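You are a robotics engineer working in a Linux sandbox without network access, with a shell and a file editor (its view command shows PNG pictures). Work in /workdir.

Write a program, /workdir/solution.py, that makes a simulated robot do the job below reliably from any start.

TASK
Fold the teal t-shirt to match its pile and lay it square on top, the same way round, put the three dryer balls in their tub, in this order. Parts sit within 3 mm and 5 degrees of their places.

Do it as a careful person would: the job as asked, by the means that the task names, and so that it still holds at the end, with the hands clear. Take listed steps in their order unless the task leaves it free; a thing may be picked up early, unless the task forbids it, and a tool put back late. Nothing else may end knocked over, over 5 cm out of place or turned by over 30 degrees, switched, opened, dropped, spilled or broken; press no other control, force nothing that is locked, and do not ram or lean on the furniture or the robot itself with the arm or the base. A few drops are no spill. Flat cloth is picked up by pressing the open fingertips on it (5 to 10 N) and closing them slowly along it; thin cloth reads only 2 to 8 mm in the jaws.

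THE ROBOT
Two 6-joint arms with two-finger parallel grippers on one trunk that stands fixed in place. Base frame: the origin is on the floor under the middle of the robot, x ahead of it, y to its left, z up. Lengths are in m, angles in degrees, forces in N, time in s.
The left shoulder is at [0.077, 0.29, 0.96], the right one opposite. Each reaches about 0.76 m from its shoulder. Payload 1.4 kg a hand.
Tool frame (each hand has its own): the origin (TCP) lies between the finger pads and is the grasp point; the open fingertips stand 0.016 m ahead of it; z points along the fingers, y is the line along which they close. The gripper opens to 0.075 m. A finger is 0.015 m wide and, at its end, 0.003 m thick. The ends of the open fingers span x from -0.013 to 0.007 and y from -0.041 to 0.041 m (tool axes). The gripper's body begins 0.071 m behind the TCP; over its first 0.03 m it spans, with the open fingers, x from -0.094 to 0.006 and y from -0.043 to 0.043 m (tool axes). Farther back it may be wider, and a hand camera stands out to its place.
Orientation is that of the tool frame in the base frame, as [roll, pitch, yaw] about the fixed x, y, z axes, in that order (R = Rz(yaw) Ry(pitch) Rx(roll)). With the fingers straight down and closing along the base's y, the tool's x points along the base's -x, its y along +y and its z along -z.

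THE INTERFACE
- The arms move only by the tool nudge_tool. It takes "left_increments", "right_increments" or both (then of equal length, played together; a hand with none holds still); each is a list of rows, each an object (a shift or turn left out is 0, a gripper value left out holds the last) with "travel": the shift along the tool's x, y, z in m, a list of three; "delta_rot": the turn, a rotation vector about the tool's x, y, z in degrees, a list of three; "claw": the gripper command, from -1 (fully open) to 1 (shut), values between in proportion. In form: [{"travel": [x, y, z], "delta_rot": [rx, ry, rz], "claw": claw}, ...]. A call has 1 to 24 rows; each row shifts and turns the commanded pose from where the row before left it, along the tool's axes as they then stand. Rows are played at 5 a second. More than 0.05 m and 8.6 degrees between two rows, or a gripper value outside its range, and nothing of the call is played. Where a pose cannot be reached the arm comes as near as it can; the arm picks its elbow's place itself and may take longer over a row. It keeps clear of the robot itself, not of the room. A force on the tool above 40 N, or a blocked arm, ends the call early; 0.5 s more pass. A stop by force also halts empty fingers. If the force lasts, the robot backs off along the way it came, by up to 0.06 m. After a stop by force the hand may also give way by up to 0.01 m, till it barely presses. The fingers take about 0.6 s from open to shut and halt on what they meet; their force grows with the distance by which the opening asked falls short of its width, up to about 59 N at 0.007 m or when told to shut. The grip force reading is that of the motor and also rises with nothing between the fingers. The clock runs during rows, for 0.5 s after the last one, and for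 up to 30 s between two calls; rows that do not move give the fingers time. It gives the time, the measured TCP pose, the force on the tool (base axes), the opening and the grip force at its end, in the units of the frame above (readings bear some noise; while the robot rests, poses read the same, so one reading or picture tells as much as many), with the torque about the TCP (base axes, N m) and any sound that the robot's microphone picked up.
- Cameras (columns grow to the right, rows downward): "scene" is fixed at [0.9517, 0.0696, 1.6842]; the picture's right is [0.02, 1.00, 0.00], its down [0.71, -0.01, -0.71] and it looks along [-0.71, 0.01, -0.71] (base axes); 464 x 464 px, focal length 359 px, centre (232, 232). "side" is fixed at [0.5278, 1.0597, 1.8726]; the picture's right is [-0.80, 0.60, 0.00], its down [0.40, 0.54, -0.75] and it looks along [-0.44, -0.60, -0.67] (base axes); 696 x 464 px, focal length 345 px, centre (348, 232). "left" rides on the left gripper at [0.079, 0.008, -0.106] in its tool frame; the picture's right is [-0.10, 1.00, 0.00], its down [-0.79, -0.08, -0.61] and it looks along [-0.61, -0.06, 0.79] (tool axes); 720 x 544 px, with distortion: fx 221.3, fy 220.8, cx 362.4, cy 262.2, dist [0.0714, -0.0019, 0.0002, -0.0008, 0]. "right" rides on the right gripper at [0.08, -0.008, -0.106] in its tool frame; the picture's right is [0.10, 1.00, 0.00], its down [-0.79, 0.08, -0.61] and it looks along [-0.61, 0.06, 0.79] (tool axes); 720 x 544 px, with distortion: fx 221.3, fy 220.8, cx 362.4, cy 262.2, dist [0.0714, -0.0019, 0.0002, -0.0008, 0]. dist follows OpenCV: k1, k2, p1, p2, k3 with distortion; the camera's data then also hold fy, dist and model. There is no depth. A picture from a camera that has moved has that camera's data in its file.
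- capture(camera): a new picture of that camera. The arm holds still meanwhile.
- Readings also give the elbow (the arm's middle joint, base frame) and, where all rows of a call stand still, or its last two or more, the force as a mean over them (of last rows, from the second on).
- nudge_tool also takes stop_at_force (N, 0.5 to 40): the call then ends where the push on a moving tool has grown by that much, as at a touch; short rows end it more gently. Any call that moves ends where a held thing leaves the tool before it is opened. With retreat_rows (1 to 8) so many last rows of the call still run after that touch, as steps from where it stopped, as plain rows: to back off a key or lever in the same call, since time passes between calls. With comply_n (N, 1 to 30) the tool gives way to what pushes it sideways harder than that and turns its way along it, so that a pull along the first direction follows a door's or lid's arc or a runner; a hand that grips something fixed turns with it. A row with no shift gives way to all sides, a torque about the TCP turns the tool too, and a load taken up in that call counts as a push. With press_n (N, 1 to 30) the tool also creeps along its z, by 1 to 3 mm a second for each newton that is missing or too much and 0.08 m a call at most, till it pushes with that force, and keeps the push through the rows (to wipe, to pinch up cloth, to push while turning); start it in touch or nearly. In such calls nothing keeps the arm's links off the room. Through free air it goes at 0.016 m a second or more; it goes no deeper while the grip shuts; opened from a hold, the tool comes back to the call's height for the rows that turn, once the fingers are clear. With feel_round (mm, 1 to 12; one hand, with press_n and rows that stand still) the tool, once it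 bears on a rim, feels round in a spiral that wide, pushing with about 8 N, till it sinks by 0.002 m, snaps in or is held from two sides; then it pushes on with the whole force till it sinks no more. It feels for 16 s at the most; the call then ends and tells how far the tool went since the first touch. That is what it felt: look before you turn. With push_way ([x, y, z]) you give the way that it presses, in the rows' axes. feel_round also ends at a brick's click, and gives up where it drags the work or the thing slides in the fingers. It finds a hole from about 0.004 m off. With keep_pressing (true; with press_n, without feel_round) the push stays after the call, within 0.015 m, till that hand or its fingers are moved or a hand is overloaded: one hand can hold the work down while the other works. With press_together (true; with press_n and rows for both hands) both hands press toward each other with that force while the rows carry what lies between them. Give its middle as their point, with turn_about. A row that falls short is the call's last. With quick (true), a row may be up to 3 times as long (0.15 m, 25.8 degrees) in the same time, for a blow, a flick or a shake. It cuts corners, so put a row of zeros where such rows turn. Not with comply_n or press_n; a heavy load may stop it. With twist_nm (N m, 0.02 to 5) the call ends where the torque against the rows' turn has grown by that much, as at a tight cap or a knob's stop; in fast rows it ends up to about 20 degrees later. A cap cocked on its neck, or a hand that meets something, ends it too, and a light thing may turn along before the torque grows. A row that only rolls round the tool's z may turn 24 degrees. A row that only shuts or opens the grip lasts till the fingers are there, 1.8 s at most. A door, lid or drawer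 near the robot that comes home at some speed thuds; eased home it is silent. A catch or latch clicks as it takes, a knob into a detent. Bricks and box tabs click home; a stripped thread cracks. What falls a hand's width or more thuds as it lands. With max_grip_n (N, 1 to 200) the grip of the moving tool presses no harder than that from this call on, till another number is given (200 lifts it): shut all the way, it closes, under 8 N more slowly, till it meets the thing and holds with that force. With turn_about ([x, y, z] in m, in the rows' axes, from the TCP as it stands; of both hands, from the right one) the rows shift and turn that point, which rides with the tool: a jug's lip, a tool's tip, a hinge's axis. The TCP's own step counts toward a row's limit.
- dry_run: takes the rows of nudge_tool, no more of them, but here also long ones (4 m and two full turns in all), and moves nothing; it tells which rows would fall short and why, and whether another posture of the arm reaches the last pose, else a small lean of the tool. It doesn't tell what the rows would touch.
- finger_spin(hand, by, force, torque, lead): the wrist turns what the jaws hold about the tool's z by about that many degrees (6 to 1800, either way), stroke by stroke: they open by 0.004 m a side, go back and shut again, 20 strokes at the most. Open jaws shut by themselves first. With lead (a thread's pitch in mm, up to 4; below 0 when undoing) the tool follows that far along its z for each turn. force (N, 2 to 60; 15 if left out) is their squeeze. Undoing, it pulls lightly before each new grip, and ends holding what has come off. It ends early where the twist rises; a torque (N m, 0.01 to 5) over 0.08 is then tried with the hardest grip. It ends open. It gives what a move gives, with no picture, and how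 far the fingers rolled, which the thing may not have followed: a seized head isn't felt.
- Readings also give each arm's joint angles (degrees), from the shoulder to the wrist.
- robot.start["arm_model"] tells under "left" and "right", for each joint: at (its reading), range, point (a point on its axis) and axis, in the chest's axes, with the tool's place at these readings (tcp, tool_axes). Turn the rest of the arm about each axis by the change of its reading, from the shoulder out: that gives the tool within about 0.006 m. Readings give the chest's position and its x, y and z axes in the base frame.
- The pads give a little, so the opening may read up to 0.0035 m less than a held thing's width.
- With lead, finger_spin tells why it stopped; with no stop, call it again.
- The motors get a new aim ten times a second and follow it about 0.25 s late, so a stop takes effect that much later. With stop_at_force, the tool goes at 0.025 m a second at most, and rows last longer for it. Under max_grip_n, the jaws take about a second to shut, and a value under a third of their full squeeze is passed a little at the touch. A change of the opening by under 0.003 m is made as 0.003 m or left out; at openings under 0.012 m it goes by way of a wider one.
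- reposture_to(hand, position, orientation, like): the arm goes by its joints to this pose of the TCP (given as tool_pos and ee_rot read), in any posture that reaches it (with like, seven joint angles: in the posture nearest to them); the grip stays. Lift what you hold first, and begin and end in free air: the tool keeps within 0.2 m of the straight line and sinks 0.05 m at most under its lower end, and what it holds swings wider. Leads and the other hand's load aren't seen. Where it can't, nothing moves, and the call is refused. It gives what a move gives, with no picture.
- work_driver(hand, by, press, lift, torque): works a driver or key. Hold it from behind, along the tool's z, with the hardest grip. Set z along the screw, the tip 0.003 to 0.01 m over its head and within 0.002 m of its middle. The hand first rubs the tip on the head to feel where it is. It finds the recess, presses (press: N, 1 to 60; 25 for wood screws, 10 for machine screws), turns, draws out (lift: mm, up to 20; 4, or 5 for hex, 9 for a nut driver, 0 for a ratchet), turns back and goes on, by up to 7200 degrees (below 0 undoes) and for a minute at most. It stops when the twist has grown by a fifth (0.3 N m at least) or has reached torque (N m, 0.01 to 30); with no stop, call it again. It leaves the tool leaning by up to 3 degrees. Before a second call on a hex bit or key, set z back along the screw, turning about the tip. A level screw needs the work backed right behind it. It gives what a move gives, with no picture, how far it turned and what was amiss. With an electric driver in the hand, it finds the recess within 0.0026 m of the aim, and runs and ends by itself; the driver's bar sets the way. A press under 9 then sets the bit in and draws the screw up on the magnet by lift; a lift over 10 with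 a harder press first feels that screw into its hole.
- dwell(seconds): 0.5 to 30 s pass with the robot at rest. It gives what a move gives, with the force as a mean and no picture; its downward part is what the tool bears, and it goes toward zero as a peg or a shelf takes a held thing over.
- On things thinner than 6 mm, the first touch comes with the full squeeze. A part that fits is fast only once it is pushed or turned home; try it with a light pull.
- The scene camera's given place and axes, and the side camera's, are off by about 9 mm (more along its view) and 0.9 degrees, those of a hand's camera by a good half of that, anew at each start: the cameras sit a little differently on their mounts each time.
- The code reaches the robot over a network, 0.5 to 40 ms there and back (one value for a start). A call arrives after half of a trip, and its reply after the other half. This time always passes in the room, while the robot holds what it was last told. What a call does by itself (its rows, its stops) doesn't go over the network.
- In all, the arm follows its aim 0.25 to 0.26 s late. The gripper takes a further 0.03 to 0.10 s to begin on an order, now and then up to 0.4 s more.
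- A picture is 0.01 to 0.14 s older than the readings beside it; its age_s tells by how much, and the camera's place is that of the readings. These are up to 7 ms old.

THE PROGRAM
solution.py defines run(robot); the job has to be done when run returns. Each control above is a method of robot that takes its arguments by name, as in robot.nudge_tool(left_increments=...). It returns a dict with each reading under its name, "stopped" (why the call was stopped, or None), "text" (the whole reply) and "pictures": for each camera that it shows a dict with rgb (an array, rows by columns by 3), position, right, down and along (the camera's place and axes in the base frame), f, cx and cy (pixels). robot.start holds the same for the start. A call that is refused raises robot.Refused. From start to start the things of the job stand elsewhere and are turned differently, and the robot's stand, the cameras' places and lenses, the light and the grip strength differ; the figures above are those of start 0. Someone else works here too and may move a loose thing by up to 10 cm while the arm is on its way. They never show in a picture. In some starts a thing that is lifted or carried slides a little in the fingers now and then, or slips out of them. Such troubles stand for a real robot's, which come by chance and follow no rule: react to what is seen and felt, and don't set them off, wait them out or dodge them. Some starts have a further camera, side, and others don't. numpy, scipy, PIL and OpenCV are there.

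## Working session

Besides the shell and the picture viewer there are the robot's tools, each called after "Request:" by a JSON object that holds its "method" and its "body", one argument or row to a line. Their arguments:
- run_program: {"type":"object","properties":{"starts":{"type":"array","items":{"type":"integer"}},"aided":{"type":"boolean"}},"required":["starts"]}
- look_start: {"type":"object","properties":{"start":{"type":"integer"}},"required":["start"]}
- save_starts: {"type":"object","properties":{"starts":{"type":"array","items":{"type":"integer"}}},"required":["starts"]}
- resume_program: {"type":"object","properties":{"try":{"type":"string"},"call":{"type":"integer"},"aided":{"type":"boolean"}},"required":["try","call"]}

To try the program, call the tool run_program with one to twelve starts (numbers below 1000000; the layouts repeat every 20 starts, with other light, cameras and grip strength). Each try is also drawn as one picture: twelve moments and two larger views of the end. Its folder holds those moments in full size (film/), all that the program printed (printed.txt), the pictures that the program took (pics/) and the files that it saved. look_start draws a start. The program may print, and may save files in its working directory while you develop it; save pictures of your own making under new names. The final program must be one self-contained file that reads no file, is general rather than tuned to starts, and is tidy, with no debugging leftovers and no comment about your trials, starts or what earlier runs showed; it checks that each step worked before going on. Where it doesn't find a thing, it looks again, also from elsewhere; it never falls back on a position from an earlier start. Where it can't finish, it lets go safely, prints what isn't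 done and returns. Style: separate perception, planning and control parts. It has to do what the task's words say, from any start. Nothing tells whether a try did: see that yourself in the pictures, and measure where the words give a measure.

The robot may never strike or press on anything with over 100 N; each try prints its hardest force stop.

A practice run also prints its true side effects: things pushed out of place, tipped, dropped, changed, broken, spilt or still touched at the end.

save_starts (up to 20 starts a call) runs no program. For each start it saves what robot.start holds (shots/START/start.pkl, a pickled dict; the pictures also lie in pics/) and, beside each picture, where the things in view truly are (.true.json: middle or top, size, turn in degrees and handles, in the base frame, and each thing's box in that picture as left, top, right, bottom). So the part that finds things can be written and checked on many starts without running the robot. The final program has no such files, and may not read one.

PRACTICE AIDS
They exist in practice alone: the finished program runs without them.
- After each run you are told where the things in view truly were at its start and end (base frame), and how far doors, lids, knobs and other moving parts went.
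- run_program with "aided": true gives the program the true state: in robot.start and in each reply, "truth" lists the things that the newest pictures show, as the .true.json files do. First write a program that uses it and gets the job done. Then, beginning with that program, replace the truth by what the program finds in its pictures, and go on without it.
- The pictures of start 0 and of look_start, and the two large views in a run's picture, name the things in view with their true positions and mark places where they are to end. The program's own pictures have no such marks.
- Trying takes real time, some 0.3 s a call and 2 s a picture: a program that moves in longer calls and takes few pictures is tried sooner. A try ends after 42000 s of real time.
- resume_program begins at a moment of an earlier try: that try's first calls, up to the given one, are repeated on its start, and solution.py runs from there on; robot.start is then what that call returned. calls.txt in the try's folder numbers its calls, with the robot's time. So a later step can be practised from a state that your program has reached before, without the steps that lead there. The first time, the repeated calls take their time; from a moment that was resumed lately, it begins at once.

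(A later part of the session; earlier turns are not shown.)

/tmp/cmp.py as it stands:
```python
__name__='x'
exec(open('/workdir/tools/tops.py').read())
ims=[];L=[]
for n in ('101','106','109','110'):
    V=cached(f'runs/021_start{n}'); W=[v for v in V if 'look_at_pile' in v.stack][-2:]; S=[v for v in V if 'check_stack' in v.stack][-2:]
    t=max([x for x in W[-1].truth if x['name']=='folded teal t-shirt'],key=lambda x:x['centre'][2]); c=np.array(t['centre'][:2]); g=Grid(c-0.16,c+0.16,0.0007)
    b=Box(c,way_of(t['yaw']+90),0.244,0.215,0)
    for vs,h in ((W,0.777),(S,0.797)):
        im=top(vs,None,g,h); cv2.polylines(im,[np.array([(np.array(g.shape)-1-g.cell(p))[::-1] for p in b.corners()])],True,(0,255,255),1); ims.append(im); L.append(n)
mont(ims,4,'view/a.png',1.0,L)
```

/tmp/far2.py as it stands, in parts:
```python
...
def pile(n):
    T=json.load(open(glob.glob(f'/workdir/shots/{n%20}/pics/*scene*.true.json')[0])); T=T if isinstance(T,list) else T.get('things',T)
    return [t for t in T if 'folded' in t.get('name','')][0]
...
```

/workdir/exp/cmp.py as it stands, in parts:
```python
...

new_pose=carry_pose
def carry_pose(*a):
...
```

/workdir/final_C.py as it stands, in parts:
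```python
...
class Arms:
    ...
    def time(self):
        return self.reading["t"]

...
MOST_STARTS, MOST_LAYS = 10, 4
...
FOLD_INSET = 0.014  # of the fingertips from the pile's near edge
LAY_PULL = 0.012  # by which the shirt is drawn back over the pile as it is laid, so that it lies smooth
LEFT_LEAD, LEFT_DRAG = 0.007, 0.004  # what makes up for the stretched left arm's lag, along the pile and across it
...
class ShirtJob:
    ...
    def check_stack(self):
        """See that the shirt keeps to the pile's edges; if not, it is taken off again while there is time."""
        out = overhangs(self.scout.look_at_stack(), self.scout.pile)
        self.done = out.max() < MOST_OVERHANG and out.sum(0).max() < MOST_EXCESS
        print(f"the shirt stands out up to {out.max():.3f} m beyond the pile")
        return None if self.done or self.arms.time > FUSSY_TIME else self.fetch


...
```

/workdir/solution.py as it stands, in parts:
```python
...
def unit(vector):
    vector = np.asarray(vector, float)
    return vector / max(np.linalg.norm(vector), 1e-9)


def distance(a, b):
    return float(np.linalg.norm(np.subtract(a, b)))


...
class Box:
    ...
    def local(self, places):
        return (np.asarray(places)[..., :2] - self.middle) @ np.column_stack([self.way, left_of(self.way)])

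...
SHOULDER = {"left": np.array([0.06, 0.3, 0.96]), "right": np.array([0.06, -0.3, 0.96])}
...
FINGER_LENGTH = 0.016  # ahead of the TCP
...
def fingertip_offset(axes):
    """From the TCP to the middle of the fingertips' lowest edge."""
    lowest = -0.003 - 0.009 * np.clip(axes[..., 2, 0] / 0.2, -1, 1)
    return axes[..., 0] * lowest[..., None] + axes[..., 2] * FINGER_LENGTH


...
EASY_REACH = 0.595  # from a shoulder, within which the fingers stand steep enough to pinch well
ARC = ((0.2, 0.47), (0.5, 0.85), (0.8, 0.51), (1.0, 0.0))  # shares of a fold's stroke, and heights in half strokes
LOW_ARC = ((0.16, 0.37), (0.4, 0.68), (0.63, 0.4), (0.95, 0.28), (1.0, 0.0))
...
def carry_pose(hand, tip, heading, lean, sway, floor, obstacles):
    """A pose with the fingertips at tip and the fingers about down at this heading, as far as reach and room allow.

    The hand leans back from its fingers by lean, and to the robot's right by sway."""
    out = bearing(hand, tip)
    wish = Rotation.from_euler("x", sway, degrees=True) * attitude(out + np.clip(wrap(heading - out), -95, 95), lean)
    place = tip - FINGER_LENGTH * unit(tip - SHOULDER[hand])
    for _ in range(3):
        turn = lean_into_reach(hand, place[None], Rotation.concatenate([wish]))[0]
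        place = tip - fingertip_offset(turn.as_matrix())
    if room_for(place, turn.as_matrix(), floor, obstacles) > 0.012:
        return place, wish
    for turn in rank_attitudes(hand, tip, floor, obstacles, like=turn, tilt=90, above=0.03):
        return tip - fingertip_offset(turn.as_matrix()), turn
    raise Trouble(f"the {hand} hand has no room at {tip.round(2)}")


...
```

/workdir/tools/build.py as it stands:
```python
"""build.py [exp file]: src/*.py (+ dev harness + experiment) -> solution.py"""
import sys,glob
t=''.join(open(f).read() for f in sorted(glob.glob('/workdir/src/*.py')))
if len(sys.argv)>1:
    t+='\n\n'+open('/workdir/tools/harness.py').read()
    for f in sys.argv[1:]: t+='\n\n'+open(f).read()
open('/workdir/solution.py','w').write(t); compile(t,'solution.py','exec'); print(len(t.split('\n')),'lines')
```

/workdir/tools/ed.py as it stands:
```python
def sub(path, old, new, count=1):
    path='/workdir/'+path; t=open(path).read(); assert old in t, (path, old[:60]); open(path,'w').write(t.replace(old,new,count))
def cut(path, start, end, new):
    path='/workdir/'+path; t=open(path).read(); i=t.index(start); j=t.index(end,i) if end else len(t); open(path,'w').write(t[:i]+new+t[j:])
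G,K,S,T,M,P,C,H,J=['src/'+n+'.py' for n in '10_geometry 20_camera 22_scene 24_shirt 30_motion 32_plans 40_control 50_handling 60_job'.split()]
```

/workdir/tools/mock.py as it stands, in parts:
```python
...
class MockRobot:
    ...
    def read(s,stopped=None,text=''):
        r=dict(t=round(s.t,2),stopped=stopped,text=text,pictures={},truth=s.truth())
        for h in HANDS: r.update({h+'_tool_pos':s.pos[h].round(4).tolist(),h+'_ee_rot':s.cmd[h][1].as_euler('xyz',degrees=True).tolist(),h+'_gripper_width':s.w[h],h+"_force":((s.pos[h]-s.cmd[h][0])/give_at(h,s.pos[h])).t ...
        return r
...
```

```bash
cd /workdir && python - <<'EOF'
exec(open('tools/ed.py').read())
sub(P,'''    place = tip - FINGER_LENGTH * unit(tip - SHOULDER[hand])
    for _ in range(3):
''','''    stretched = distance(tip, SHOULDER[hand]) > FULL_STRETCH
    place = tip - (FINGER_LENGTH * unit(tip - SHOULDER[hand]) if stretched else fingertip_offset(wish.as_matrix()))
    for _ in range(2):
''')
sub(P,"ARC = ((0.2, 0.47)","FULL_STRETCH = 0.74  # from a shoulder, beyond which the fingers point about straight away from it\nARC = ((0.2, 0.47)")
open('exp/cmp.py','a').write('''
_ov=overhangs
def overhangs(s,p):
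    o=_ov(s,p); x=p.local(r.cloth.x); print('    overhangs',(o.ravel()*1000).round(),'pile',p.middle,p.length,p.width,'cloth',x.min(0),x.max(0)); return o
''')
EOF
python tools/build.py; awk 'length>120{print FILENAME": "FNR}' solution.py; sed 's/^new_pose=carry_pose/LAST_TIME=130\nnew_pose=carry_pose/' exp/cmp.py > exp/cmp2.py
(STATE=flat OMP_NUM_THREADS=1 timeout 150 python tools/mockrun.py final,loose,cmp 16 > /tmp/m1.txt 2>&1; STATE=packet OMP_NUM_THREADS=1 timeout 150 python tools/mockrun.py final,loose,cmp 16 10 >> /tmp/m1.txt 2>&1; touch /tmp/m1.done) & OMP_NUM_THREADS=1 timeout 150 python tools/mockrun.py final,loose,cmp2 2 > /tmp/m2.txt 2>&1; wait; cat /tmp/m1.txt; echo ---; cat /tmp/m2.txt; diff src_ctx18 src
```

```text
2086 lines
  10 s  <lambda>
  10 s  measure
  13 s  fold sides
  53 s  draw clear
  62 s  fold across
  82 s  stack
    FLIP stack left [ 0.574 -0.283  1.067] new ok
    FLIP stack left [ 0.574 -0.283  1.017] new ok
 117 s  check stack
    overhangs [ 12.  13. -17.  10.] pile [ 0.402 -0.378] 0.2297306508867142 0.20454225109626487 cloth [-0.126 -0.128] [0.121 0.129]
the shirt stands out up to 0.013 m beyond the pile
Done: the shirt lies on its pile and the balls are in their tub.
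16 real 23 sim 175 awake 47 []
  10 s  <lambda>
  10 s  stack
    FLIP stack left [ 0.543 -0.315  1.034] new ok
    FLIP stack left [ 0.543 -0.315  0.984] new ok
  41 s  check stack
    overhangs [ 12.   2. -19.  15.] pile [ 0.402 -0.378] 0.2297306508867142 0.20454225109626487 cloth [-0.129 -0.116] [0.089 0.126]
the shirt stands out up to 0.015 m beyond the pile
Not done: not all the balls are seen in their tub
16 real 7 sim 46 awake 16 []
  10 s  <lambda>
  10 s  stack
  41 s  check stack
    overhangs [  4.   6. -22.  13.] pile [ 0.425 -0.382] 0.22986377603502217 0.20291417113745677 cloth [-0.116 -0.121] [0.088 0.121]
the shirt stands out up to 0.013 m beyond the pile
Not done: not all the balls are seen in their tub
10 real 7 sim 46 awake 16 []
---
52 t=40 PRINT starting over: the shirt would come to lie front up
125 t=94 PRINT Done: the shirt lies on its pile and the balls are in their tub.
  10 s  open up
  64 s  spread out
  92 s  measure
  97 s  spread out
starting over: the shirt would come to lie front up
  97 s  open up
Not done: the shirt does not lie neatly on its pile
2 real 28 sim 201 awake 88 []
diff src_ctx18/24_shirt.py src/24_shirt.py
14c14
< PILE_BULGE = 0.008  # of the pile's sides beyond the rectangle of its top
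---
> PILE_BULGE = np.array([[0.005, 0.008], [0.013, 0.008]])  # beyond the rectangle of its top: near and right, far and left
diff src_ctx18/30_motion.py src/30_motion.py
8a9
> FINGER_LENGTH = 0.016  # ahead of the TCP
123c124
<     return axes[..., 0] * lowest[..., None] + axes[..., 2] * 0.016
---
>     return axes[..., 0] * lowest[..., None] + axes[..., 2] * FINGER_LENGTH
diff src_ctx18/32_plans.py src/32_plans.py
13a14
> FULL_STRETCH = 0.74  # from a shoulder, beyond which the fingers point about straight away from it
213c214,215
<     place = tip - fingertip_offset(wish.as_matrix())
---
>     stretched = distance(tip, SHOULDER[hand]) > FULL_STRETCH
>     place = tip - (FINGER_LENGTH * unit(tip - SHOULDER[hand]) if stretched else fingertip_offset(wish.as_matrix()))
diff src_ctx18/50_handling.py src/50_handling.py
13c13
< FINGER_LENGTH, FOLDED_THICKNESS = 0.016, 0.016
---
> FOLDED_THICKNESS = 0.016
diff src_ctx18/60_job.py src/60_job.py
7,9c7,9
< MOST_STARTS, MOST_LAYS = 10, 4
< FUSSY_TIME = 540.0  # until which small flaws are reason to start over
< LAST_TIME, LAST_WALL_TIME = 1150.0, 19000.0  # at which the shirt is given up: by the robot's clock, or the real one
---
> MOST_STARTS, MOST_LAYS = 20, 4
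> FUSSY_TIME = 1350.0  # until which small flaws are reason to start over
> LAST_TIME, LAST_WALL_TIME = 2000.0, 7800.0  # at which the shirt is given up: by the robot's clock, or the real one
17c17
< FOLD_INSET = 0.014  # of the fingertips from the pile's near edge
---
> FOLD_INSET = 0.016  # of the fingertips from the pile's near edge
19c19
< LEFT_LEAD, LEFT_DRAG = 0.007, 0.004  # what makes up for the stretched left arm's lag, along the pile and across it
---
> LEFT_LEAD, LEFT_DRAG = 0.008, 0.002  # what makes up for the stretched left arm's lag, along the pile and across it
33c33
<         self.done = False
---
>         self.inset, self.done = FOLD_INSET, False
261c261
<             middle = pile.place(FOLD_INSET - pile.length / 2 + ahead, -LEFT_DRAG)
---
>             middle = pile.place(self.inset - pile.length / 2 + ahead, -LEFT_DRAG)
264,270c264,267
<         def route(short):
<             far = depth + LAY_PULL - short
<             return [station(0.04, depth + 0.08), station(far, depth + 0.03), station(far, depth - 0.02),
<                     station(0.35 * far, 0.5 * depth), station(0.02 - min(short, LAY_PULL), 0.05)]
< 
<         last = handler.carry(map(route, np.arange(0, 0.09, 0.006)), (0.24, 0.15, 0.12, 0.12, 0.12), headings, END_LEAN)
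<         ends = {hand: place - at(0.02 * pile.way, 0.028) for hand, place in last[-1].items()}
---
>         handler.carry(([station(0.04, depth + 0.08), station(far, depth + 0.03), station(far, depth - 0.02),
>                         station(0.35 * far, 0.5 * depth), station(0.02, 0.05)]
>                        for far in depth + np.arange(LAY_PULL, -0.08, -0.006)),
>                       (0.24, 0.15, 0.12, 0.12, 0.12), headings, END_LEAN)
273,274c270,271
<         handler.carry(([{hand: ends[hand] - share * lags[hand] for hand in HANDS}] for share in (1, 0)),
<                       0.1, headings, END_LEAN)
---
>         handler.carry(([{hand: place - share * lags[hand] for hand, place in station(0, 0.022).items()}]
>                        for share in (1, 0)), 0.1, headings, END_LEAN)
279c276
<         """See that the shirt keeps to the pile's edges; if not, it is taken off again while there is time."""
---
>         """See that the shirt keeps to the pile's edges; if not, it is done again, better aimed, while there is time."""
281a279
>         self.inset = min(self.inset + max(out[0, 0] - 0.012, 0), 2 * FOLD_INSET)
```

```bash
cd /workdir && cp solution.py test_D.py && sed 's/2000.0, 7800.0/2000.0, 37000.0/' solution.py > final_D.py && diff test_D.py final_D.py; python -c "import ast;ast.parse(open('final_D.py').read())"; awk 'length>120{print FILENAME": "FNR}' final_D.py; rm -rf src_ctx19; cp -r src src_ctx19
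```

```text
1684c1684
< LAST_TIME, LAST_WALL_TIME = 2000.0, 7800.0  # at which the shirt is given up: by the robot's clock, or the real one
---
> LAST_TIME, LAST_WALL_TIME = 2000.0, 37000.0  # at which the shirt is given up: by the robot's clock, or the real one
```

Request:
{"method": "run_program", "body": {
  "starts": [160,161,162,163,164,165,166,167,170,171,175,176],
  "aided": false
}}

```text
start 160: the program ran to its end; ended at 360 s after 349 calls; force stops 0; side effects: none; picture: runs/026_start160/film.png
truly, at the start (base frame, m): teal t-shirt middle [0.421, 0.2, 0.775], its own corners (two of the hem, then the upper outer ends) [[0.502, 0.195, 0.742], [0.426, 0.177, 0.741], [0.404, 0.298, 0.741], [0.482, 0.127, 0.743]], the middle of its top edge [0.33, 0.253, 0.741], 17% lying open; dryer ball middle [0.55, -0.11, 0.773], turned -90.0 degrees; dryer ball middle [0.535, -0.19, 0.773], turned -50.0 degrees; dryer ball middle [0.47, -0.13, 0.773], turned -10.0 degrees; folded teal t-shirt middle [0.414, -0.381, 0.771], turned -84.0 degrees; folded teal t-shirt middle [0.428, -0.383, 0.75], turned -86.0 degrees
truly, at the end (base frame, m): teal t-shirt middle [0.4, -0.382, 0.797], its own corners (two of the hem, then the upper outer ends) [[0.495, -0.359, 0.787], [0.542, -0.387, 0.791], [0.368, -0.411, 0.802], [0.42, -0.411, 0.795]], the middle of its top edge [0.494, -0.374, 0.791], 26% lying open; dryer ball middle [0.711, -0.149, 0.777], turned -81.0 degrees; dryer ball middle [0.637, -0.123, 0.778], turned -51.0 degrees; dryer ball middle [0.639, -0.182, 0.777], turned -16.0 degrees; folded teal t-shirt middle [0.414, -0.381, 0.771], turned -84.0 degrees; folded teal t-shirt middle [0.428, -0.383, 0.75], turned -86.0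 degrees
  14 s  open up
trouble: the shirt has slipped out of a hand
  35 s  open up
  92 s  spread out
 127 s  spread out
 160 s  measure
 166 s  fold sides
 209 s  draw clear
 221 s  fold across
 245 s  stack
 287 s  check stack
the shirt stands out up to 0.010 m beyond the pile
Done: the shirt lies on its pile and the balls are in their tub.

start 161: the program ran to its end; ended at 364 s after 390 calls; force stops 0; side effects: none; picture: runs/026_start161/film.png
truly, at the start (base frame, m): teal t-shirt middle [0.42, 0.22, 0.777], its own corners (two of the hem, then the upper outer ends) [[0.408, 0.287, 0.742], [0.438, 0.243, 0.742], [0.427, 0.111, 0.741], [0.357, 0.233, 0.745]], the middle of its top edge [0.414, 0.19, 0.803], 16% lying open; dryer ball middle [0.55, -0.11, 0.773], turned -90.0 degrees; dryer ball middle [0.535, -0.19, 0.773], turned -50.0 degrees; dryer ball middle [0.47, -0.13, 0.773], turned -10.0 degrees; folded teal t-shirt middle [0.391, -0.368, 0.771], turned -91.0 degrees; folded teal t-shirt middle [0.4, -0.377, 0.75], turned -93.0 degrees
truly, at the end (base frame, m): teal t-shirt middle [0.385, -0.36, 0.795], its own corners (two of the hem, then the upper outer ends) [[0.501, -0.351, 0.795], [0.496, -0.423, 0.783], [0.432, -0.325, 0.797], [0.422, -0.399, 0.803]], the middle of its top edge [0.5, -0.362, 0.797], 26% lying open; dryer ball middle [0.636, -0.176, 0.777], turned -94.0 degrees; dryer ball middle [0.643, -0.121, 0.777], turned -39.0 degrees; dryer ball middle [0.68, -0.155, 0.777], turned -33.0 degrees; folded teal t-shirt middle [0.391, -0.368, 0.771], turned -91.0 degrees; folded teal t-shirt middle [0.4, -0.377, 0.75], turned -93.0 degrees
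  14 s  open up
  77 s  spread out
 115 s  spread out
starting over: the shirt does not come open
 121 s  open up
 155 s  spread out
 184 s  measure
 190 s  fold sides
 230 s  draw clear
 242 s  fold across
 262 s  stack
Not done: the shirt does not lie neatly on its pile

start 162: the program ran to its end; ended at 359 s after 356 calls; force stops 0; side effects: none; picture: runs/026_start162/film.png
truly, at the start (base frame, m): teal t-shirt middle [0.42, 0.22, 0.777], its own corners (two of the hem, then the upper outer ends) [[0.408, 0.287, 0.742], [0.438, 0.243, 0.742], [0.427, 0.111, 0.741], [0.357, 0.233, 0.745]], the middle of its top edge [0.414, 0.19, 0.803], 16% lying open; dryer ball middle [0.55, -0.11, 0.773], turned -90.0 degrees; dryer ball middle [0.535, -0.19, 0.773], turned -50.0 degrees; dryer ball middle [0.47, -0.13, 0.773], turned -10.0 degrees; folded teal t-shirt middle [0.411, -0.381, 0.771], turned -97.0 degrees; folded teal t-shirt middle [0.42, -0.397, 0.75], turned -100.0 degrees
truly, at the end (base frame, m): teal t-shirt middle [0.39, 0.125, 0.781], its own corners (two of the hem, then the upper outer ends) [[0.343, 0.1, 0.741], [0.361, 0.073, 0.741], [0.43, 0.094, 0.741], [0.415, 0.114, 0.773]], the middle of its top edge [0.413, 0.149, 0.76], 14% lying open; dryer ball middle [0.648, -0.133, 0.777], turned -89.0 degrees; dryer ball middle [0.638, -0.187, 0.778], turned -52.0 degrees; dryer ball middle [0.713, -0.193, 0.777], turned 157.0 degrees; folded teal t-shirt middle [0.411, -0.381, 0.771], turned -97.0 degrees; folded teal t-shirt middle [0.42, -0.397, 0.75], turned -100.0 degrees
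  14 s  open up
  70 s  spread out
 103 s  spread out
 133 s  measure
 138 s  fold sides
 187 s  draw clear
 198 s  fold across
 219 s  stack
 261 s  check stack
the shirt stands out up to 0.026 m beyond the pile
 267 s  fetch
starting over: the shirt had to be fetched back
Not done: the shirt does not lie neatly on its pile

start 163: the program ran to its end; ended at 392 s after 383 calls; force stops 0; side effects: none; picture: runs/026_start163/film.png
truly, at the start (base frame, m): teal t-shirt middle [0.42, 0.22, 0.777], its own corners (two of the hem, then the upper outer ends) [[0.408, 0.287, 0.742], [0.438, 0.243, 0.742], [0.427, 0.111, 0.741], [0.357, 0.233, 0.745]], the middle of its top edge [0.414, 0.19, 0.803], 16% lying open; dryer ball middle [0.55, -0.11, 0.773], turned -90.0 degrees; dryer ball middle [0.535, -0.19, 0.773], turned -50.0 degrees; dryer ball middle [0.47, -0.13, 0.773], turned -10.0 degrees; folded teal t-shirt middle [0.388, -0.371, 0.771], turned -86.0 degrees; folded teal t-shirt middle [0.4, -0.376, 0.75], turned -89.0 degrees
truly, at the end (base frame, m): teal t-shirt middle [0.385, 0.125, 0.78], its own corners (two of the hem, then the upper outer ends) [[0.39, 0.176, 0.75], [0.413, 0.136, 0.744], [0.409, 0.109, 0.767], [0.402, 0.125, 0.775]], the middle of its top edge [0.444, 0.145, 0.742], 13% lying open; dryer ball middle [0.69, -0.114, 0.777], turned -79.0 degrees; dryer ball middle [0.642, -0.135, 0.777], turned -51.0 degrees; dryer ball middle [0.673, -0.19, 0.777], turned 6.0 degrees; folded teal t-shirt middle [0.388, -0.371, 0.771], turned -86.0 degrees; folded teal t-shirt middle [0.4, -0.376, 0.75], turned -89.0 degrees
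  14 s  open up
  72 s  spread out
 102 s  spread out
 134 s  measure
 141 s  fold sides
 185 s  draw clear
 197 s  fold across
 219 s  stack
 261 s  check stack
the shirt stands out up to 0.023 m beyond the pile
 268 s  fetch
starting over: the shirt had to be fetched back
 292 s  open up
trouble: the left hand gets no cloth between its fingers
Not done: the shirt does not lie neatly on its pile

start 164: the program ran to its end; ended at 419 s after 445 calls; force stops 0; side effects: none; picture: runs/026_start164/film.png
truly, at the start (base frame, m): teal t-shirt middle [0.421, 0.2, 0.775], its own corners (two of the hem, then the upper outer ends) [[0.502, 0.195, 0.742], [0.426, 0.177, 0.741], [0.404, 0.298, 0.741], [0.482, 0.127, 0.743]], the middle of its top edge [0.33, 0.253, 0.741], 17% lying open; dryer ball middle [0.55, -0.11, 0.773], turned -90.0 degrees; dryer ball middle [0.535, -0.19, 0.773], turned -50.0 degrees; dryer ball middle [0.47, -0.13, 0.773], turned -10.0 degrees; folded teal t-shirt middle [0.368, -0.387, 0.771], turned -88.0 degrees; folded teal t-shirt middle [0.378, -0.394, 0.75], turned -91.0 degrees
truly, at the end (base frame, m): teal t-shirt middle [0.371, 0.165, 0.742], its own corners (two of the hem, then the upper outer ends) [[0.595, 0.362, 0.745], [0.622, 0.066, 0.754], [0.237, 0.009, 0.754], [0.215, 0.365, 0.746]], the middle of its top edge [0.191, 0.129, 0.692], 85% lying open; dryer ball middle [0.668, -0.121, 0.777], turned -68.0 degrees; dryer ball middle [0.648, -0.192, 0.777], turned -51.0 degrees; dryer ball middle [0.697, -0.182, 0.776], turned 171.0 degrees; folded teal t-shirt middle [0.368, -0.387, 0.771], turned -88.0 degrees; folded teal t-shirt middle [0.378, -0.394, 0.75], turned -91.0 degrees
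  14 s  open up
  72 s  spread out
 105 s  spread out
 136 s  measure
 142 s  spread out
 168 s  spread out
starting over: the shirt would come to lie front up
 174 s  open up
 211 s  spread out
 242 s  spread out
starting over: the shirt would come to lie front up
 248 s  open up
 284 s  spread out
 312 s  spread out
trouble with a ball: a ball is no longer where it was seen
Not done: the shirt does not lie neatly on its pile

start 165: the program ran to its end; ended at 333 s after 334 calls; force stops 0; side effects: none; picture: runs/026_start165/film.png
truly, at the start (base frame, m): teal t-shirt middle [0.42, 0.22, 0.777], its own corners (two of the hem, then the upper outer ends) [[0.408, 0.287, 0.742], [0.438, 0.243, 0.742], [0.427, 0.111, 0.741], [0.357, 0.233, 0.745]], the middle of its top edge [0.414, 0.19, 0.803], 16% lying open; dryer ball middle [0.55, -0.11, 0.773], turned -90.0 degrees; dryer ball middle [0.535, -0.19, 0.773], turned -50.0 degrees; dryer ball middle [0.47, -0.13, 0.773], turned -10.0 degrees; folded teal t-shirt middle [0.409, -0.387, 0.771], turned -82.0 degrees; folded teal t-shirt middle [0.423, -0.388, 0.75], turned -84.0 degrees; dryer ball board middle [0.59, -0.15, 0.744], turned -90.0 degrees
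truly, at the end (base frame, m): teal t-shirt middle [0.396, -0.399, 0.797], its own corners (two of the hem, then the upper outer ends) [[0.486, -0.361, 0.79], [0.509, -0.441, 0.785], [0.466, -0.401, 0.81], [0.442, -0.424, 0.802]], the middle of its top edge [0.518, -0.408, 0.802], 26% lying open; dryer ball middle [0.638, -0.12, 0.778], turned -92.0 degrees; dryer ball middle [0.642, -0.193, 0.777], turned -52.0 degrees; dryer ball middle [0.704, -0.191, 0.777], turned 177.0 degrees; folded teal t-shirt middle [0.409, -0.387, 0.771], turned -82.0 degrees; folded teal t-shirt middle [0.423, -0.388, 0.75], turned -84.0 degrees
  14 s  open up
  70 s  spread out
  99 s  spread out
 130 s  measure
 136 s  fold sides
 179 s  draw clear
 192 s  fold across
 220 s  stack
 261 s  check stack
the shirt stands out up to 0.015 m beyond the pile
Done: the shirt lies on its pile and the balls are in their tub.

start 166: the program ran to its end; ended at 382 s after 407 calls; force stops 0; side effects: none; picture: runs/026_start166/film.png
truly, at the start (base frame, m): teal t-shirt middle [0.421, 0.2, 0.775], its own corners (two of the hem, then the upper outer ends) [[0.502, 0.195, 0.742], [0.426, 0.177, 0.741], [0.404, 0.298, 0.741], [0.482, 0.127, 0.743]], the middle of its top edge [0.33, 0.253, 0.741], 17% lying open; dryer ball middle [0.55, -0.11, 0.773], turned -90.0 degrees; dryer ball middle [0.535, -0.19, 0.773], turned -50.0 degrees; dryer ball middle [0.47, -0.13, 0.773], turned -10.0 degrees; folded teal t-shirt middle [0.411, -0.371, 0.771], turned -91.0 degrees; folded teal t-shirt middle [0.42, -0.381, 0.75], turned -94.0 degrees
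truly, at the end (base frame, m): teal t-shirt middle [0.484, 0.248, 0.744], its own corners (two of the hem, then the upper outer ends) [[0.358, 0.515, 0.746], [0.671, 0.47, 0.751], [0.615, 0.118, 0.765], [0.207, 0.185, 0.739]], the middle of its top edge [0.451, 0.04, 0.742], 92% lying open; dryer ball middle [0.705, -0.154, 0.777], turned -91.0 degrees; dryer ball middle [0.64, -0.124, 0.777], turned -47.0 degrees; dryer ball middle [0.65, -0.185, 0.777], turned -31.0 degrees; folded teal t-shirt middle [0.411, -0.371, 0.771], turned -91.0 degrees; folded teal t-shirt middle [0.42, -0.381, 0.75], turned -94.0 degrees
  13 s  open up
  73 s  spread out
 104 s  spread out
 133 s  measure
 139 s  spread out
 165 s  spread out
starting over: the shirt would come to lie front up
 171 s  open up
 205 s  spread out
 236 s  spread out
starting over: the shirt would come to lie front up
 242 s  open up
 277 s  spread out
Not done: the shirt does not lie neatly on its pile

start 167: the program ran to its end; ended at 339 s after 354 calls; force stops 0; side effects: none; picture: runs/026_start167/film.png
truly, at the start (base frame, m): teal t-shirt middle [0.421, 0.2, 0.775], its own corners (two of the hem, then the upper outer ends) [[0.502, 0.195, 0.742], [0.426, 0.177, 0.741], [0.404, 0.298, 0.741], [0.482, 0.127, 0.743]], the middle of its top edge [0.33, 0.253, 0.741], 17% lying open; dryer ball middle [0.55, -0.11, 0.773], turned -90.0 degrees; dryer ball middle [0.535, -0.19, 0.773], turned -50.0 degrees; dryer ball middle [0.47, -0.13, 0.773], turned -10.0 degrees; folded teal t-shirt middle [0.385, -0.386, 0.771], turned -85.0 degrees; folded teal t-shirt middle [0.399, -0.389, 0.75], turned -88.0 degrees
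truly, at the end (base frame, m): teal t-shirt middle [0.377, -0.384, 0.794], its own corners (two of the hem, then the upper outer ends) [[0.495, -0.351, 0.787], [0.492, -0.434, 0.794], [0.416, -0.41, 0.798], [0.391, -0.394, 0.803]], the middle of its top edge [0.471, -0.364, 0.792], 30% lying open; dryer ball middle [0.696, -0.147, 0.776], turned -152.0 degrees; dryer ball middle [0.642, -0.18, 0.777], turned -48.0 degrees; dryer ball middle [0.713, -0.193, 0.777], turned 175.0 degrees; folded teal t-shirt middle [0.385, -0.386, 0.771], turned -85.0 degrees; folded teal t-shirt middle [0.399, -0.389, 0.75], turned -88.0 degrees
  13 s  open up
  71 s  spread out
 102 s  spread out
 133 s  measure
 140 s  fold sides
 198 s  draw clear
 210 s  fold across
 232 s  stack
 268 s  check stack
the shirt stands out up to 0.011 m beyond the pile
Done: the shirt lies on its pile and the balls are in their tub.

start 170: the program ran to its end; ended at 361 s after 367 calls; force stops 0; side effects: none; picture: runs/026_start170/film.png
truly, at the start (base frame, m): teal t-shirt middle [0.42, 0.22, 0.777], its own corners (two of the hem, then the upper outer ends) [[0.408, 0.287, 0.742], [0.438, 0.243, 0.742], [0.427, 0.111, 0.741], [0.357, 0.233, 0.745]], the middle of its top edge [0.414, 0.19, 0.803], 16% lying open; dryer ball middle [0.55, -0.11, 0.773], turned -90.0 degrees; dryer ball middle [0.535, -0.19, 0.773], turned -50.0 degrees; dryer ball middle [0.47, -0.13, 0.773], turned -10.0 degrees; folded teal t-shirt middle [0.413, -0.38, 0.771], turned -95.0 degrees; folded teal t-shirt middle [0.422, -0.393, 0.75], turned -97.0 degrees; dryer ball board middle [0.59, -0.15, 0.744], turned -90.0 degrees
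truly, at the end (base frame, m): teal t-shirt middle [0.373, 0.124, 0.771], its own corners (two of the hem, then the upper outer ends) [[0.344, 0.128, 0.742], [0.34, 0.084, 0.742], [0.394, 0.112, 0.746], [0.395, 0.124, 0.785]], the middle of its top edge [0.427, 0.183, 0.77], 16% lying open; dryer ball middle [0.637, -0.12, 0.778], turned -90.0 degrees; dryer ball middle [0.638, -0.192, 0.778], turned -52.0 degrees; dryer ball middle [0.713, -0.19, 0.777], turned 176.0 degrees; folded teal t-shirt middle [0.413, -0.38, 0.771], turned -95.0 degrees; folded teal t-shirt middle [0.422, -0.393, 0.75], turned -97.0 degrees
  13 s  open up
  68 s  spread out
  99 s  spread out
 129 s  measure
 135 s  fold sides
 178 s  draw clear
 190 s  fold across
 211 s  stack
 251 s  check stack
the shirt stands out up to 0.021 m beyond the pile
 257 s  fetch
starting over: the shirt had to be fetched back
 281 s  open up
trouble: stopped in row 3 (left hand): the held thing left the tool; the commanded pose is now the measured one
Not done: the shirt does not lie neatly on its pile

start 171: the program ran to its end; ended at 448 s after 475 calls; force stops 0; side effects: none; picture: runs/026_start171/film.png
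truly, at the start (base frame, m): teal t-shirt middle [0.421, 0.2, 0.775], its own corners (two of the hem, then the upper outer ends) [[0.502, 0.195, 0.742], [0.426, 0.177, 0.741], [0.404, 0.298, 0.741], [0.482, 0.127, 0.743]], the middle of its top edge [0.33, 0.253, 0.741], 17% lying open; dryer ball middle [0.55, -0.11, 0.773], turned -90.0 degrees; dryer ball middle [0.535, -0.19, 0.773], turned -50.0 degrees; dryer ball middle [0.47, -0.13, 0.773], turned -10.0 degrees; folded teal t-shirt middle [0.427, -0.379, 0.771], turned -91.0 degrees; folded teal t-shirt middle [0.436, -0.388, 0.75], turned -94.0 degrees
truly, at the end (base frame, m): teal t-shirt middle [0.497, 0.284, 0.747], its own corners (two of the hem, then the upper outer ends) [[0.563, -0.006, 0.742], [0.461, 0.214, 0.742], [0.564, 0.557, 0.751], [0.283, 0.161, 0.747]], the middle of its top edge [0.383, 0.428, 0.742], 61% lying open; dryer ball middle [0.693, -0.148, 0.777], turned -91.0 degrees; dryer ball middle [0.637, -0.127, 0.778], turned -52.0 degrees; dryer ball middle [0.635, -0.188, 0.777], turned -32.0 degrees; folded teal t-shirt middle [0.427, -0.379, 0.771], turned -91.0 degrees; folded teal t-shirt middle [0.436, -0.388, 0.75], turned -94.0 degrees
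  13 s  open up
  90 s  spread out
 129 s  spread out
 159 s  spread out
 189 s  spread out
starting over: the shirt would come to lie front up
 196 s  open up
 231 s  spread out
 261 s  spread out
trouble: a hand fell short of its aim
 276 s  spread out
trouble: a hand fell short of its aim
 296 s  spread out
trouble: a hand fell short of its aim
starting over: the step does not come off
 316 s  open up
Not done: the shirt does not lie neatly on its pile

start 175: the program ran to its end; ended at 372 s after 365 calls; force stops 0; side effects: none; picture: runs/026_start175/film.png
truly, at the start (base frame, m): teal t-shirt middle [0.44, 0.2, 0.777], its own corners (two of the hem, then the upper outer ends) [[0.452, 0.133, 0.742], [0.422, 0.177, 0.742], [0.433, 0.309, 0.741], [0.503, 0.187, 0.745]], the middle of its top edge [0.446, 0.23, 0.803], 17% lying open; dryer ball middle [0.55, -0.11, 0.773], turned -90.0 degrees; dryer ball middle [0.535, -0.19, 0.773], turned -50.0 degrees; dryer ball middle [0.47, -0.13, 0.773], turned -10.0 degrees; folded teal t-shirt middle [0.385, -0.37, 0.771], turned -92.0 degrees; folded teal t-shirt middle [0.394, -0.38, 0.75], turned -95.0 degrees; dryer ball board middle [0.59, -0.15, 0.744], turned -90.0 degrees
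truly, at the end (base frame, m): teal t-shirt middle [0.395, 0.108, 0.778], its own corners (two of the hem, then the upper outer ends) [[0.374, 0.109, 0.742], [0.359, 0.07, 0.744], [0.467, 0.041, 0.741], [0.415, 0.137, 0.803]], the middle of its top edge [0.377, 0.124, 0.769], 17% lying open; dryer ball middle [0.696, -0.167, 0.777], turned -85.0 degrees; dryer ball middle [0.635, -0.114, 0.777], turned -54.0 degrees; dryer ball middle [0.635, -0.185, 0.777], turned -54.0 degrees; folded teal t-shirt middle [0.385, -0.37, 0.771], turned -92.0 degrees; folded teal t-shirt middle [0.394, -0.38, 0.75], turned -95.0 degrees
  14 s  open up
  76 s  spread out
 108 s  spread out
 140 s  measure
 146 s  fold sides
 188 s  draw clear
 206 s  fold across
 235 s  stack
 276 s  check stack
the shirt stands out up to 0.020 m beyond the pile
 282 s  fetch
starting over: the shirt had to be fetched back
Not done: the shirt does not lie neatly on its pile

start 176: the program ran to its end; ended at 329 s after 331 calls; force stops 0; side effects: none; picture: runs/026_start176/film.png
truly, at the start (base frame, m): teal t-shirt middle [0.42, 0.22, 0.777], its own corners (two of the hem, then the upper outer ends) [[0.408, 0.287, 0.742], [0.438, 0.243, 0.742], [0.427, 0.111, 0.741], [0.357, 0.233, 0.745]], the middle of its top edge [0.414, 0.19, 0.803], 16% lying open; dryer ball middle [0.55, -0.11, 0.773], turned -90.0 degrees; dryer ball middle [0.535, -0.19, 0.773], turned -50.0 degrees; dryer ball middle [0.47, -0.13, 0.773], turned -10.0 degrees; folded teal t-shirt middle [0.424, -0.384, 0.771], turned -91.0 degrees; folded teal t-shirt middle [0.434, -0.393, 0.75], turned -94.0 degrees
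truly, at the end (base frame, m): teal t-shirt middle [0.411, -0.386, 0.798], its own corners (two of the hem, then the upper outer ends) [[0.515, -0.362, 0.791], [0.539, -0.424, 0.783], [0.443, -0.405, 0.797], [0.452, -0.38, 0.819]], the middle of its top edge [0.519, -0.351, 0.808], 25% lying open; dryer ball middle [0.695, -0.15, 0.778], turned -92.0 degrees; dryer ball middle [0.654, -0.116, 0.777], turned -51.0 degrees; dryer ball middle [0.653, -0.183, 0.777], turned -28.0 degrees; folded teal t-shirt middle [0.425, -0.384, 0.771], turned -91.0 degrees; folded teal t-shirt middle [0.434, -0.393, 0.75], turned -94.0 degrees
  13 s  open up
  70 s  spread out
  98 s  spread out
 130 s  measure
 136 s  fold sides
 178 s  draw clear
 190 s  fold across
 211 s  stack
 257 s  check stack
the shirt stands out up to 0.015 m beyond the pile
Done: the shirt lies on its pile and the balls are in their tub.
```

```bash
cd /workdir && cp final_D.py solution.py && grep -n "LAST_WALL_TIME =" solution.py && timeout 120 python tools/stacks24.py view/st26.png runs/026_start* 2>&1 | tail -12; for d in runs/026_start*; do echo "${d: -3} $(stat -c %y $d/printed.txt | cut -c12-19) $(tail -1 $d/calls.txt)"; done
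```

```text
1684:LAST_TIME, LAST_WALL_TIME = 2000.0, 37000.0  # at which the shirt is given up: by the robot's clock, or the real one
160 245 table 0.752 pile [ 0.408 -0.38 ] 8 0.226 0.198 near,right,far,left [5. 2. 6. 1.] printed 0.01
162 219 table 0.748 pile [ 0.408 -0.379] -6 0.226 0.2 near,right,far,left [ 6.  5. 10. 23.] printed 0.026
163 219 table 0.76 pile [ 0.38  -0.369] 5 0.225 0.195 near,right,far,left [ 4. 22.  7. -1.] printed 0.023
165 220 table 0.748 pile [ 0.403 -0.386] 8 0.223 0.195 near,right,far,left [ 5. 16. -6. -1.] printed 0.015
167 232 table 0.752 pile [ 0.378 -0.384] 3 0.225 0.196 near,right,far,left [ 4.  3. 11. 11.] printed 0.011
170 211 table 0.748 pile [ 0.406 -0.377] -6 0.222 0.198 near,right,far,left [ 7. -1.  8. 19.] printed 0.021
175 235 table 0.764 pile [ 0.371 -0.367] 1 0.228 0.201 near,right,far,left [ 3. 12. 18. 18.] printed 0.02
176 211 table 0.744 pile [ 0.419 -0.382] -2 0.225 0.2 near,right,far,left [ 6. -1.  2. 14.] printed 0.015
160 20:14:59 349 359.9 s capture
161 20:19:51 390 363.9 s capture
162 20:20:08 356 359.0 s capture
163 20:27:43 383 392.3 s capture
164 20:23:00 445 418.9 s capture
165 19:49:43 334 332.6 s capture
166 20:22:36 407 381.7 s capture
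167 19:50:35 354 338.8 s capture
170 20:23:35 367 360.9 s capture
171 20:35:10 475 447.7 s capture
175 20:24:01 365 371.7 s capture
176 20:07:08 331 329.1 s capture
```

View /workdir/view/st26.png

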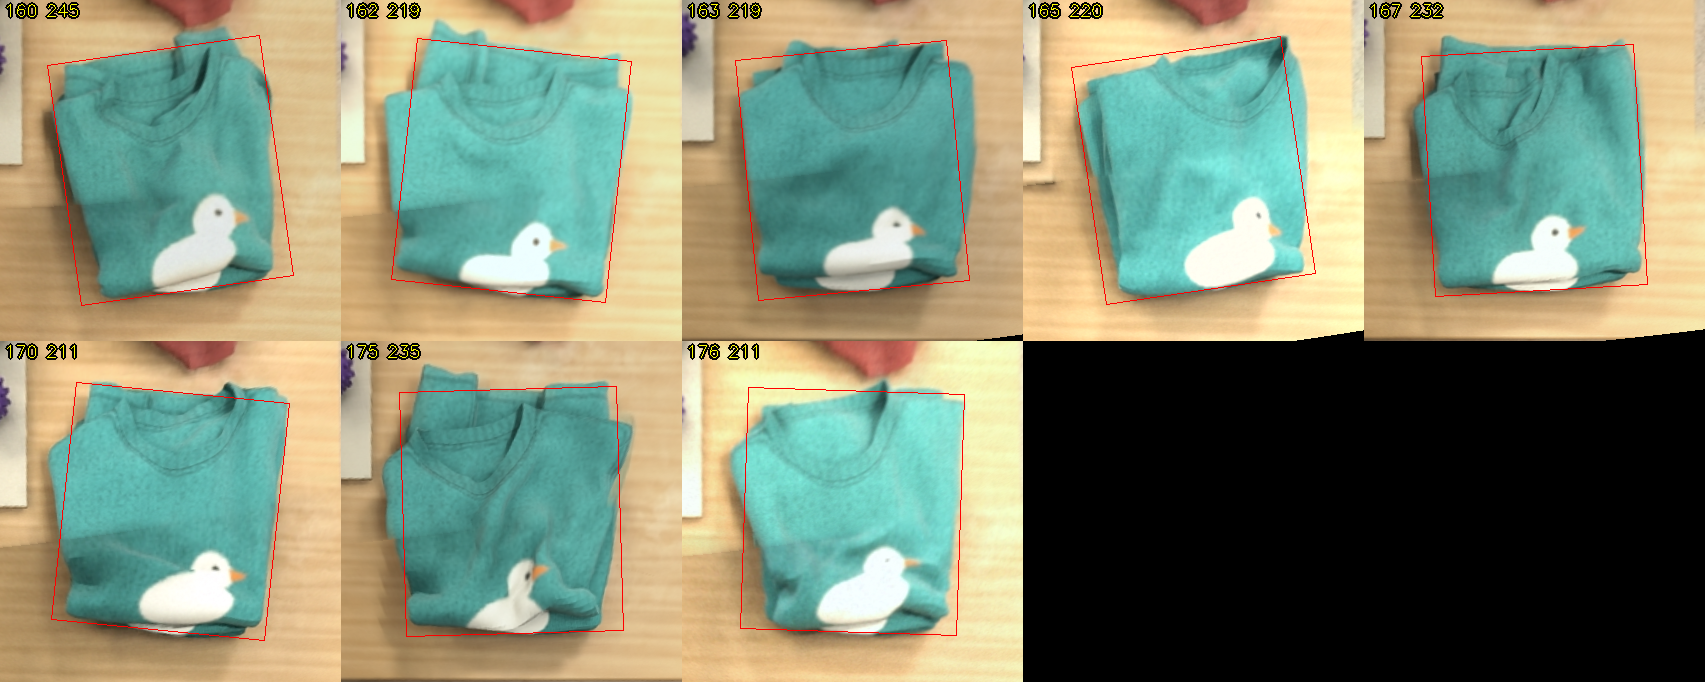

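```bash
cd /workdir && rm -rf src && cp -r src_ctx18 src && python - <<'EOF'
exec(open('tools/ed.py').read())
sub(J,'MOST_STARTS, MOST_LAYS = 10, 4','MOST_STARTS, MOST_LAYS = 20, 4')
sub(J,'FUSSY_TIME = 540.0','FUSSY_TIME = 1100.0')
sub(J,'1150.0, 19000.0','2000.0, 37000.0')
sub(J,"LEFT_LEAD, LEFT_DRAG =","MOST_SETBACK = 0.008  # by which it is drawn back farther where the hands cannot reach the pile's far end\nLEFT_LEAD, LEFT_DRAG =")
sub(J,'min(short, LAY_PULL)','min(short, MOST_SETBACK)')
sub(J,'pile.place(FOLD_INSET - pile.length / 2 + ahead','pile.place(self.inset - pile.length / 2 + ahead')
sub(J,'        self.done = False\n','        self.inset, self.done = FOLD_INSET, False\n')
sub(J,'''        print(f"the shirt stands out''','''        self.inset = min(self.inset + max(out[0, 0] - 0.012, 0), 2 * FOLD_INSET)
        print(f"the shirt stands out''')
sub(J,'''if not, it is taken off again while there is time."""''','''if not, it is done again, better aimed, while there is time."""''')
EOF
python tools/build.py && cp solution.py final_E.py && diff final_C.py solution.py; awk 'length>120{print FILENAME": "FNR}' solution.py
(STATE=packet OMP_NUM_THREADS=1 timeout 60 python tools/mockrun.py final,loose 16 10 > /tmp/m1.txt 2>&1) & STATE=flat OMP_NUM_THREADS=1 timeout 60 python tools/mockrun.py final,loose 9 > /tmp/m2.txt 2>&1; wait; tail -12 /tmp/m1.txt; echo ---; tail -9 /tmp/m2.txt
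python -c "import solution; print(callable(solution.run))"; rm -rf __pycache__; grep -n -i "truth\|pickle\|[^_]open(" solution.py
```

```text
2087 lines
1679,1681c1679,1681
< MOST_STARTS, MOST_LAYS = 10, 4
< FUSSY_TIME = 540.0  # until which small flaws are reason to start over
< LAST_TIME, LAST_WALL_TIME = 1150.0, 19000.0  # at which the shirt is given up: by the robot's clock, or the real one
---
> MOST_STARTS, MOST_LAYS = 20, 4
> FUSSY_TIME = 1100.0  # until which small flaws are reason to start over
> LAST_TIME, LAST_WALL_TIME = 2000.0, 37000.0  # at which the shirt is given up: by the robot's clock, or the real one
1690a1691
> MOST_SETBACK = 0.008  # by which it is drawn back farther where the hands cannot reach the pile's far end
1705c1706
<         self.done = False
---
>         self.inset, self.done = FOLD_INSET, False
1933c1934
<             middle = pile.place(FOLD_INSET - pile.length / 2 + ahead, -LEFT_DRAG)
---
>             middle = pile.place(self.inset - pile.length / 2 + ahead, -LEFT_DRAG)
1939c1940
<                     station(0.35 * far, 0.5 * depth), station(0.02 - min(short, LAY_PULL), 0.05)]
---
>                     station(0.35 * far, 0.5 * depth), station(0.02 - min(short, MOST_SETBACK), 0.05)]
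1951c1952
<         """See that the shirt keeps to the pile's edges; if not, it is taken off again while there is time."""
---
>         """See that the shirt keeps to the pile's edges; if not, it is done again, better aimed, while there is time."""
1953a1955
>         self.inset = min(self.inset + max(out[0, 0] - 0.012, 0), 2 * FOLD_INSET)
  10 s  <lambda>
  10 s  stack
  41 s  check stack
the shirt stands out up to 0.016 m beyond the pile
Not done: not all the balls are seen in their tub
16 real 6 sim 46 awake 15 []
  10 s  <lambda>
  10 s  stack
  41 s  check stack
the shirt stands out up to 0.012 m beyond the pile
Not done: not all the balls are seen in their tub
10 real 6 sim 46 awake 16 []
---
  10 s  measure
  13 s  fold sides
  53 s  draw clear
  62 s  fold across
  82 s  stack
 116 s  check stack
the shirt stands out up to 0.019 m beyond the pile
Done: the shirt lies on its pile and the balls are in their tub.
9 real 19 sim 174 awake 46 [(109.2, 'cloth on ball')]
True
```

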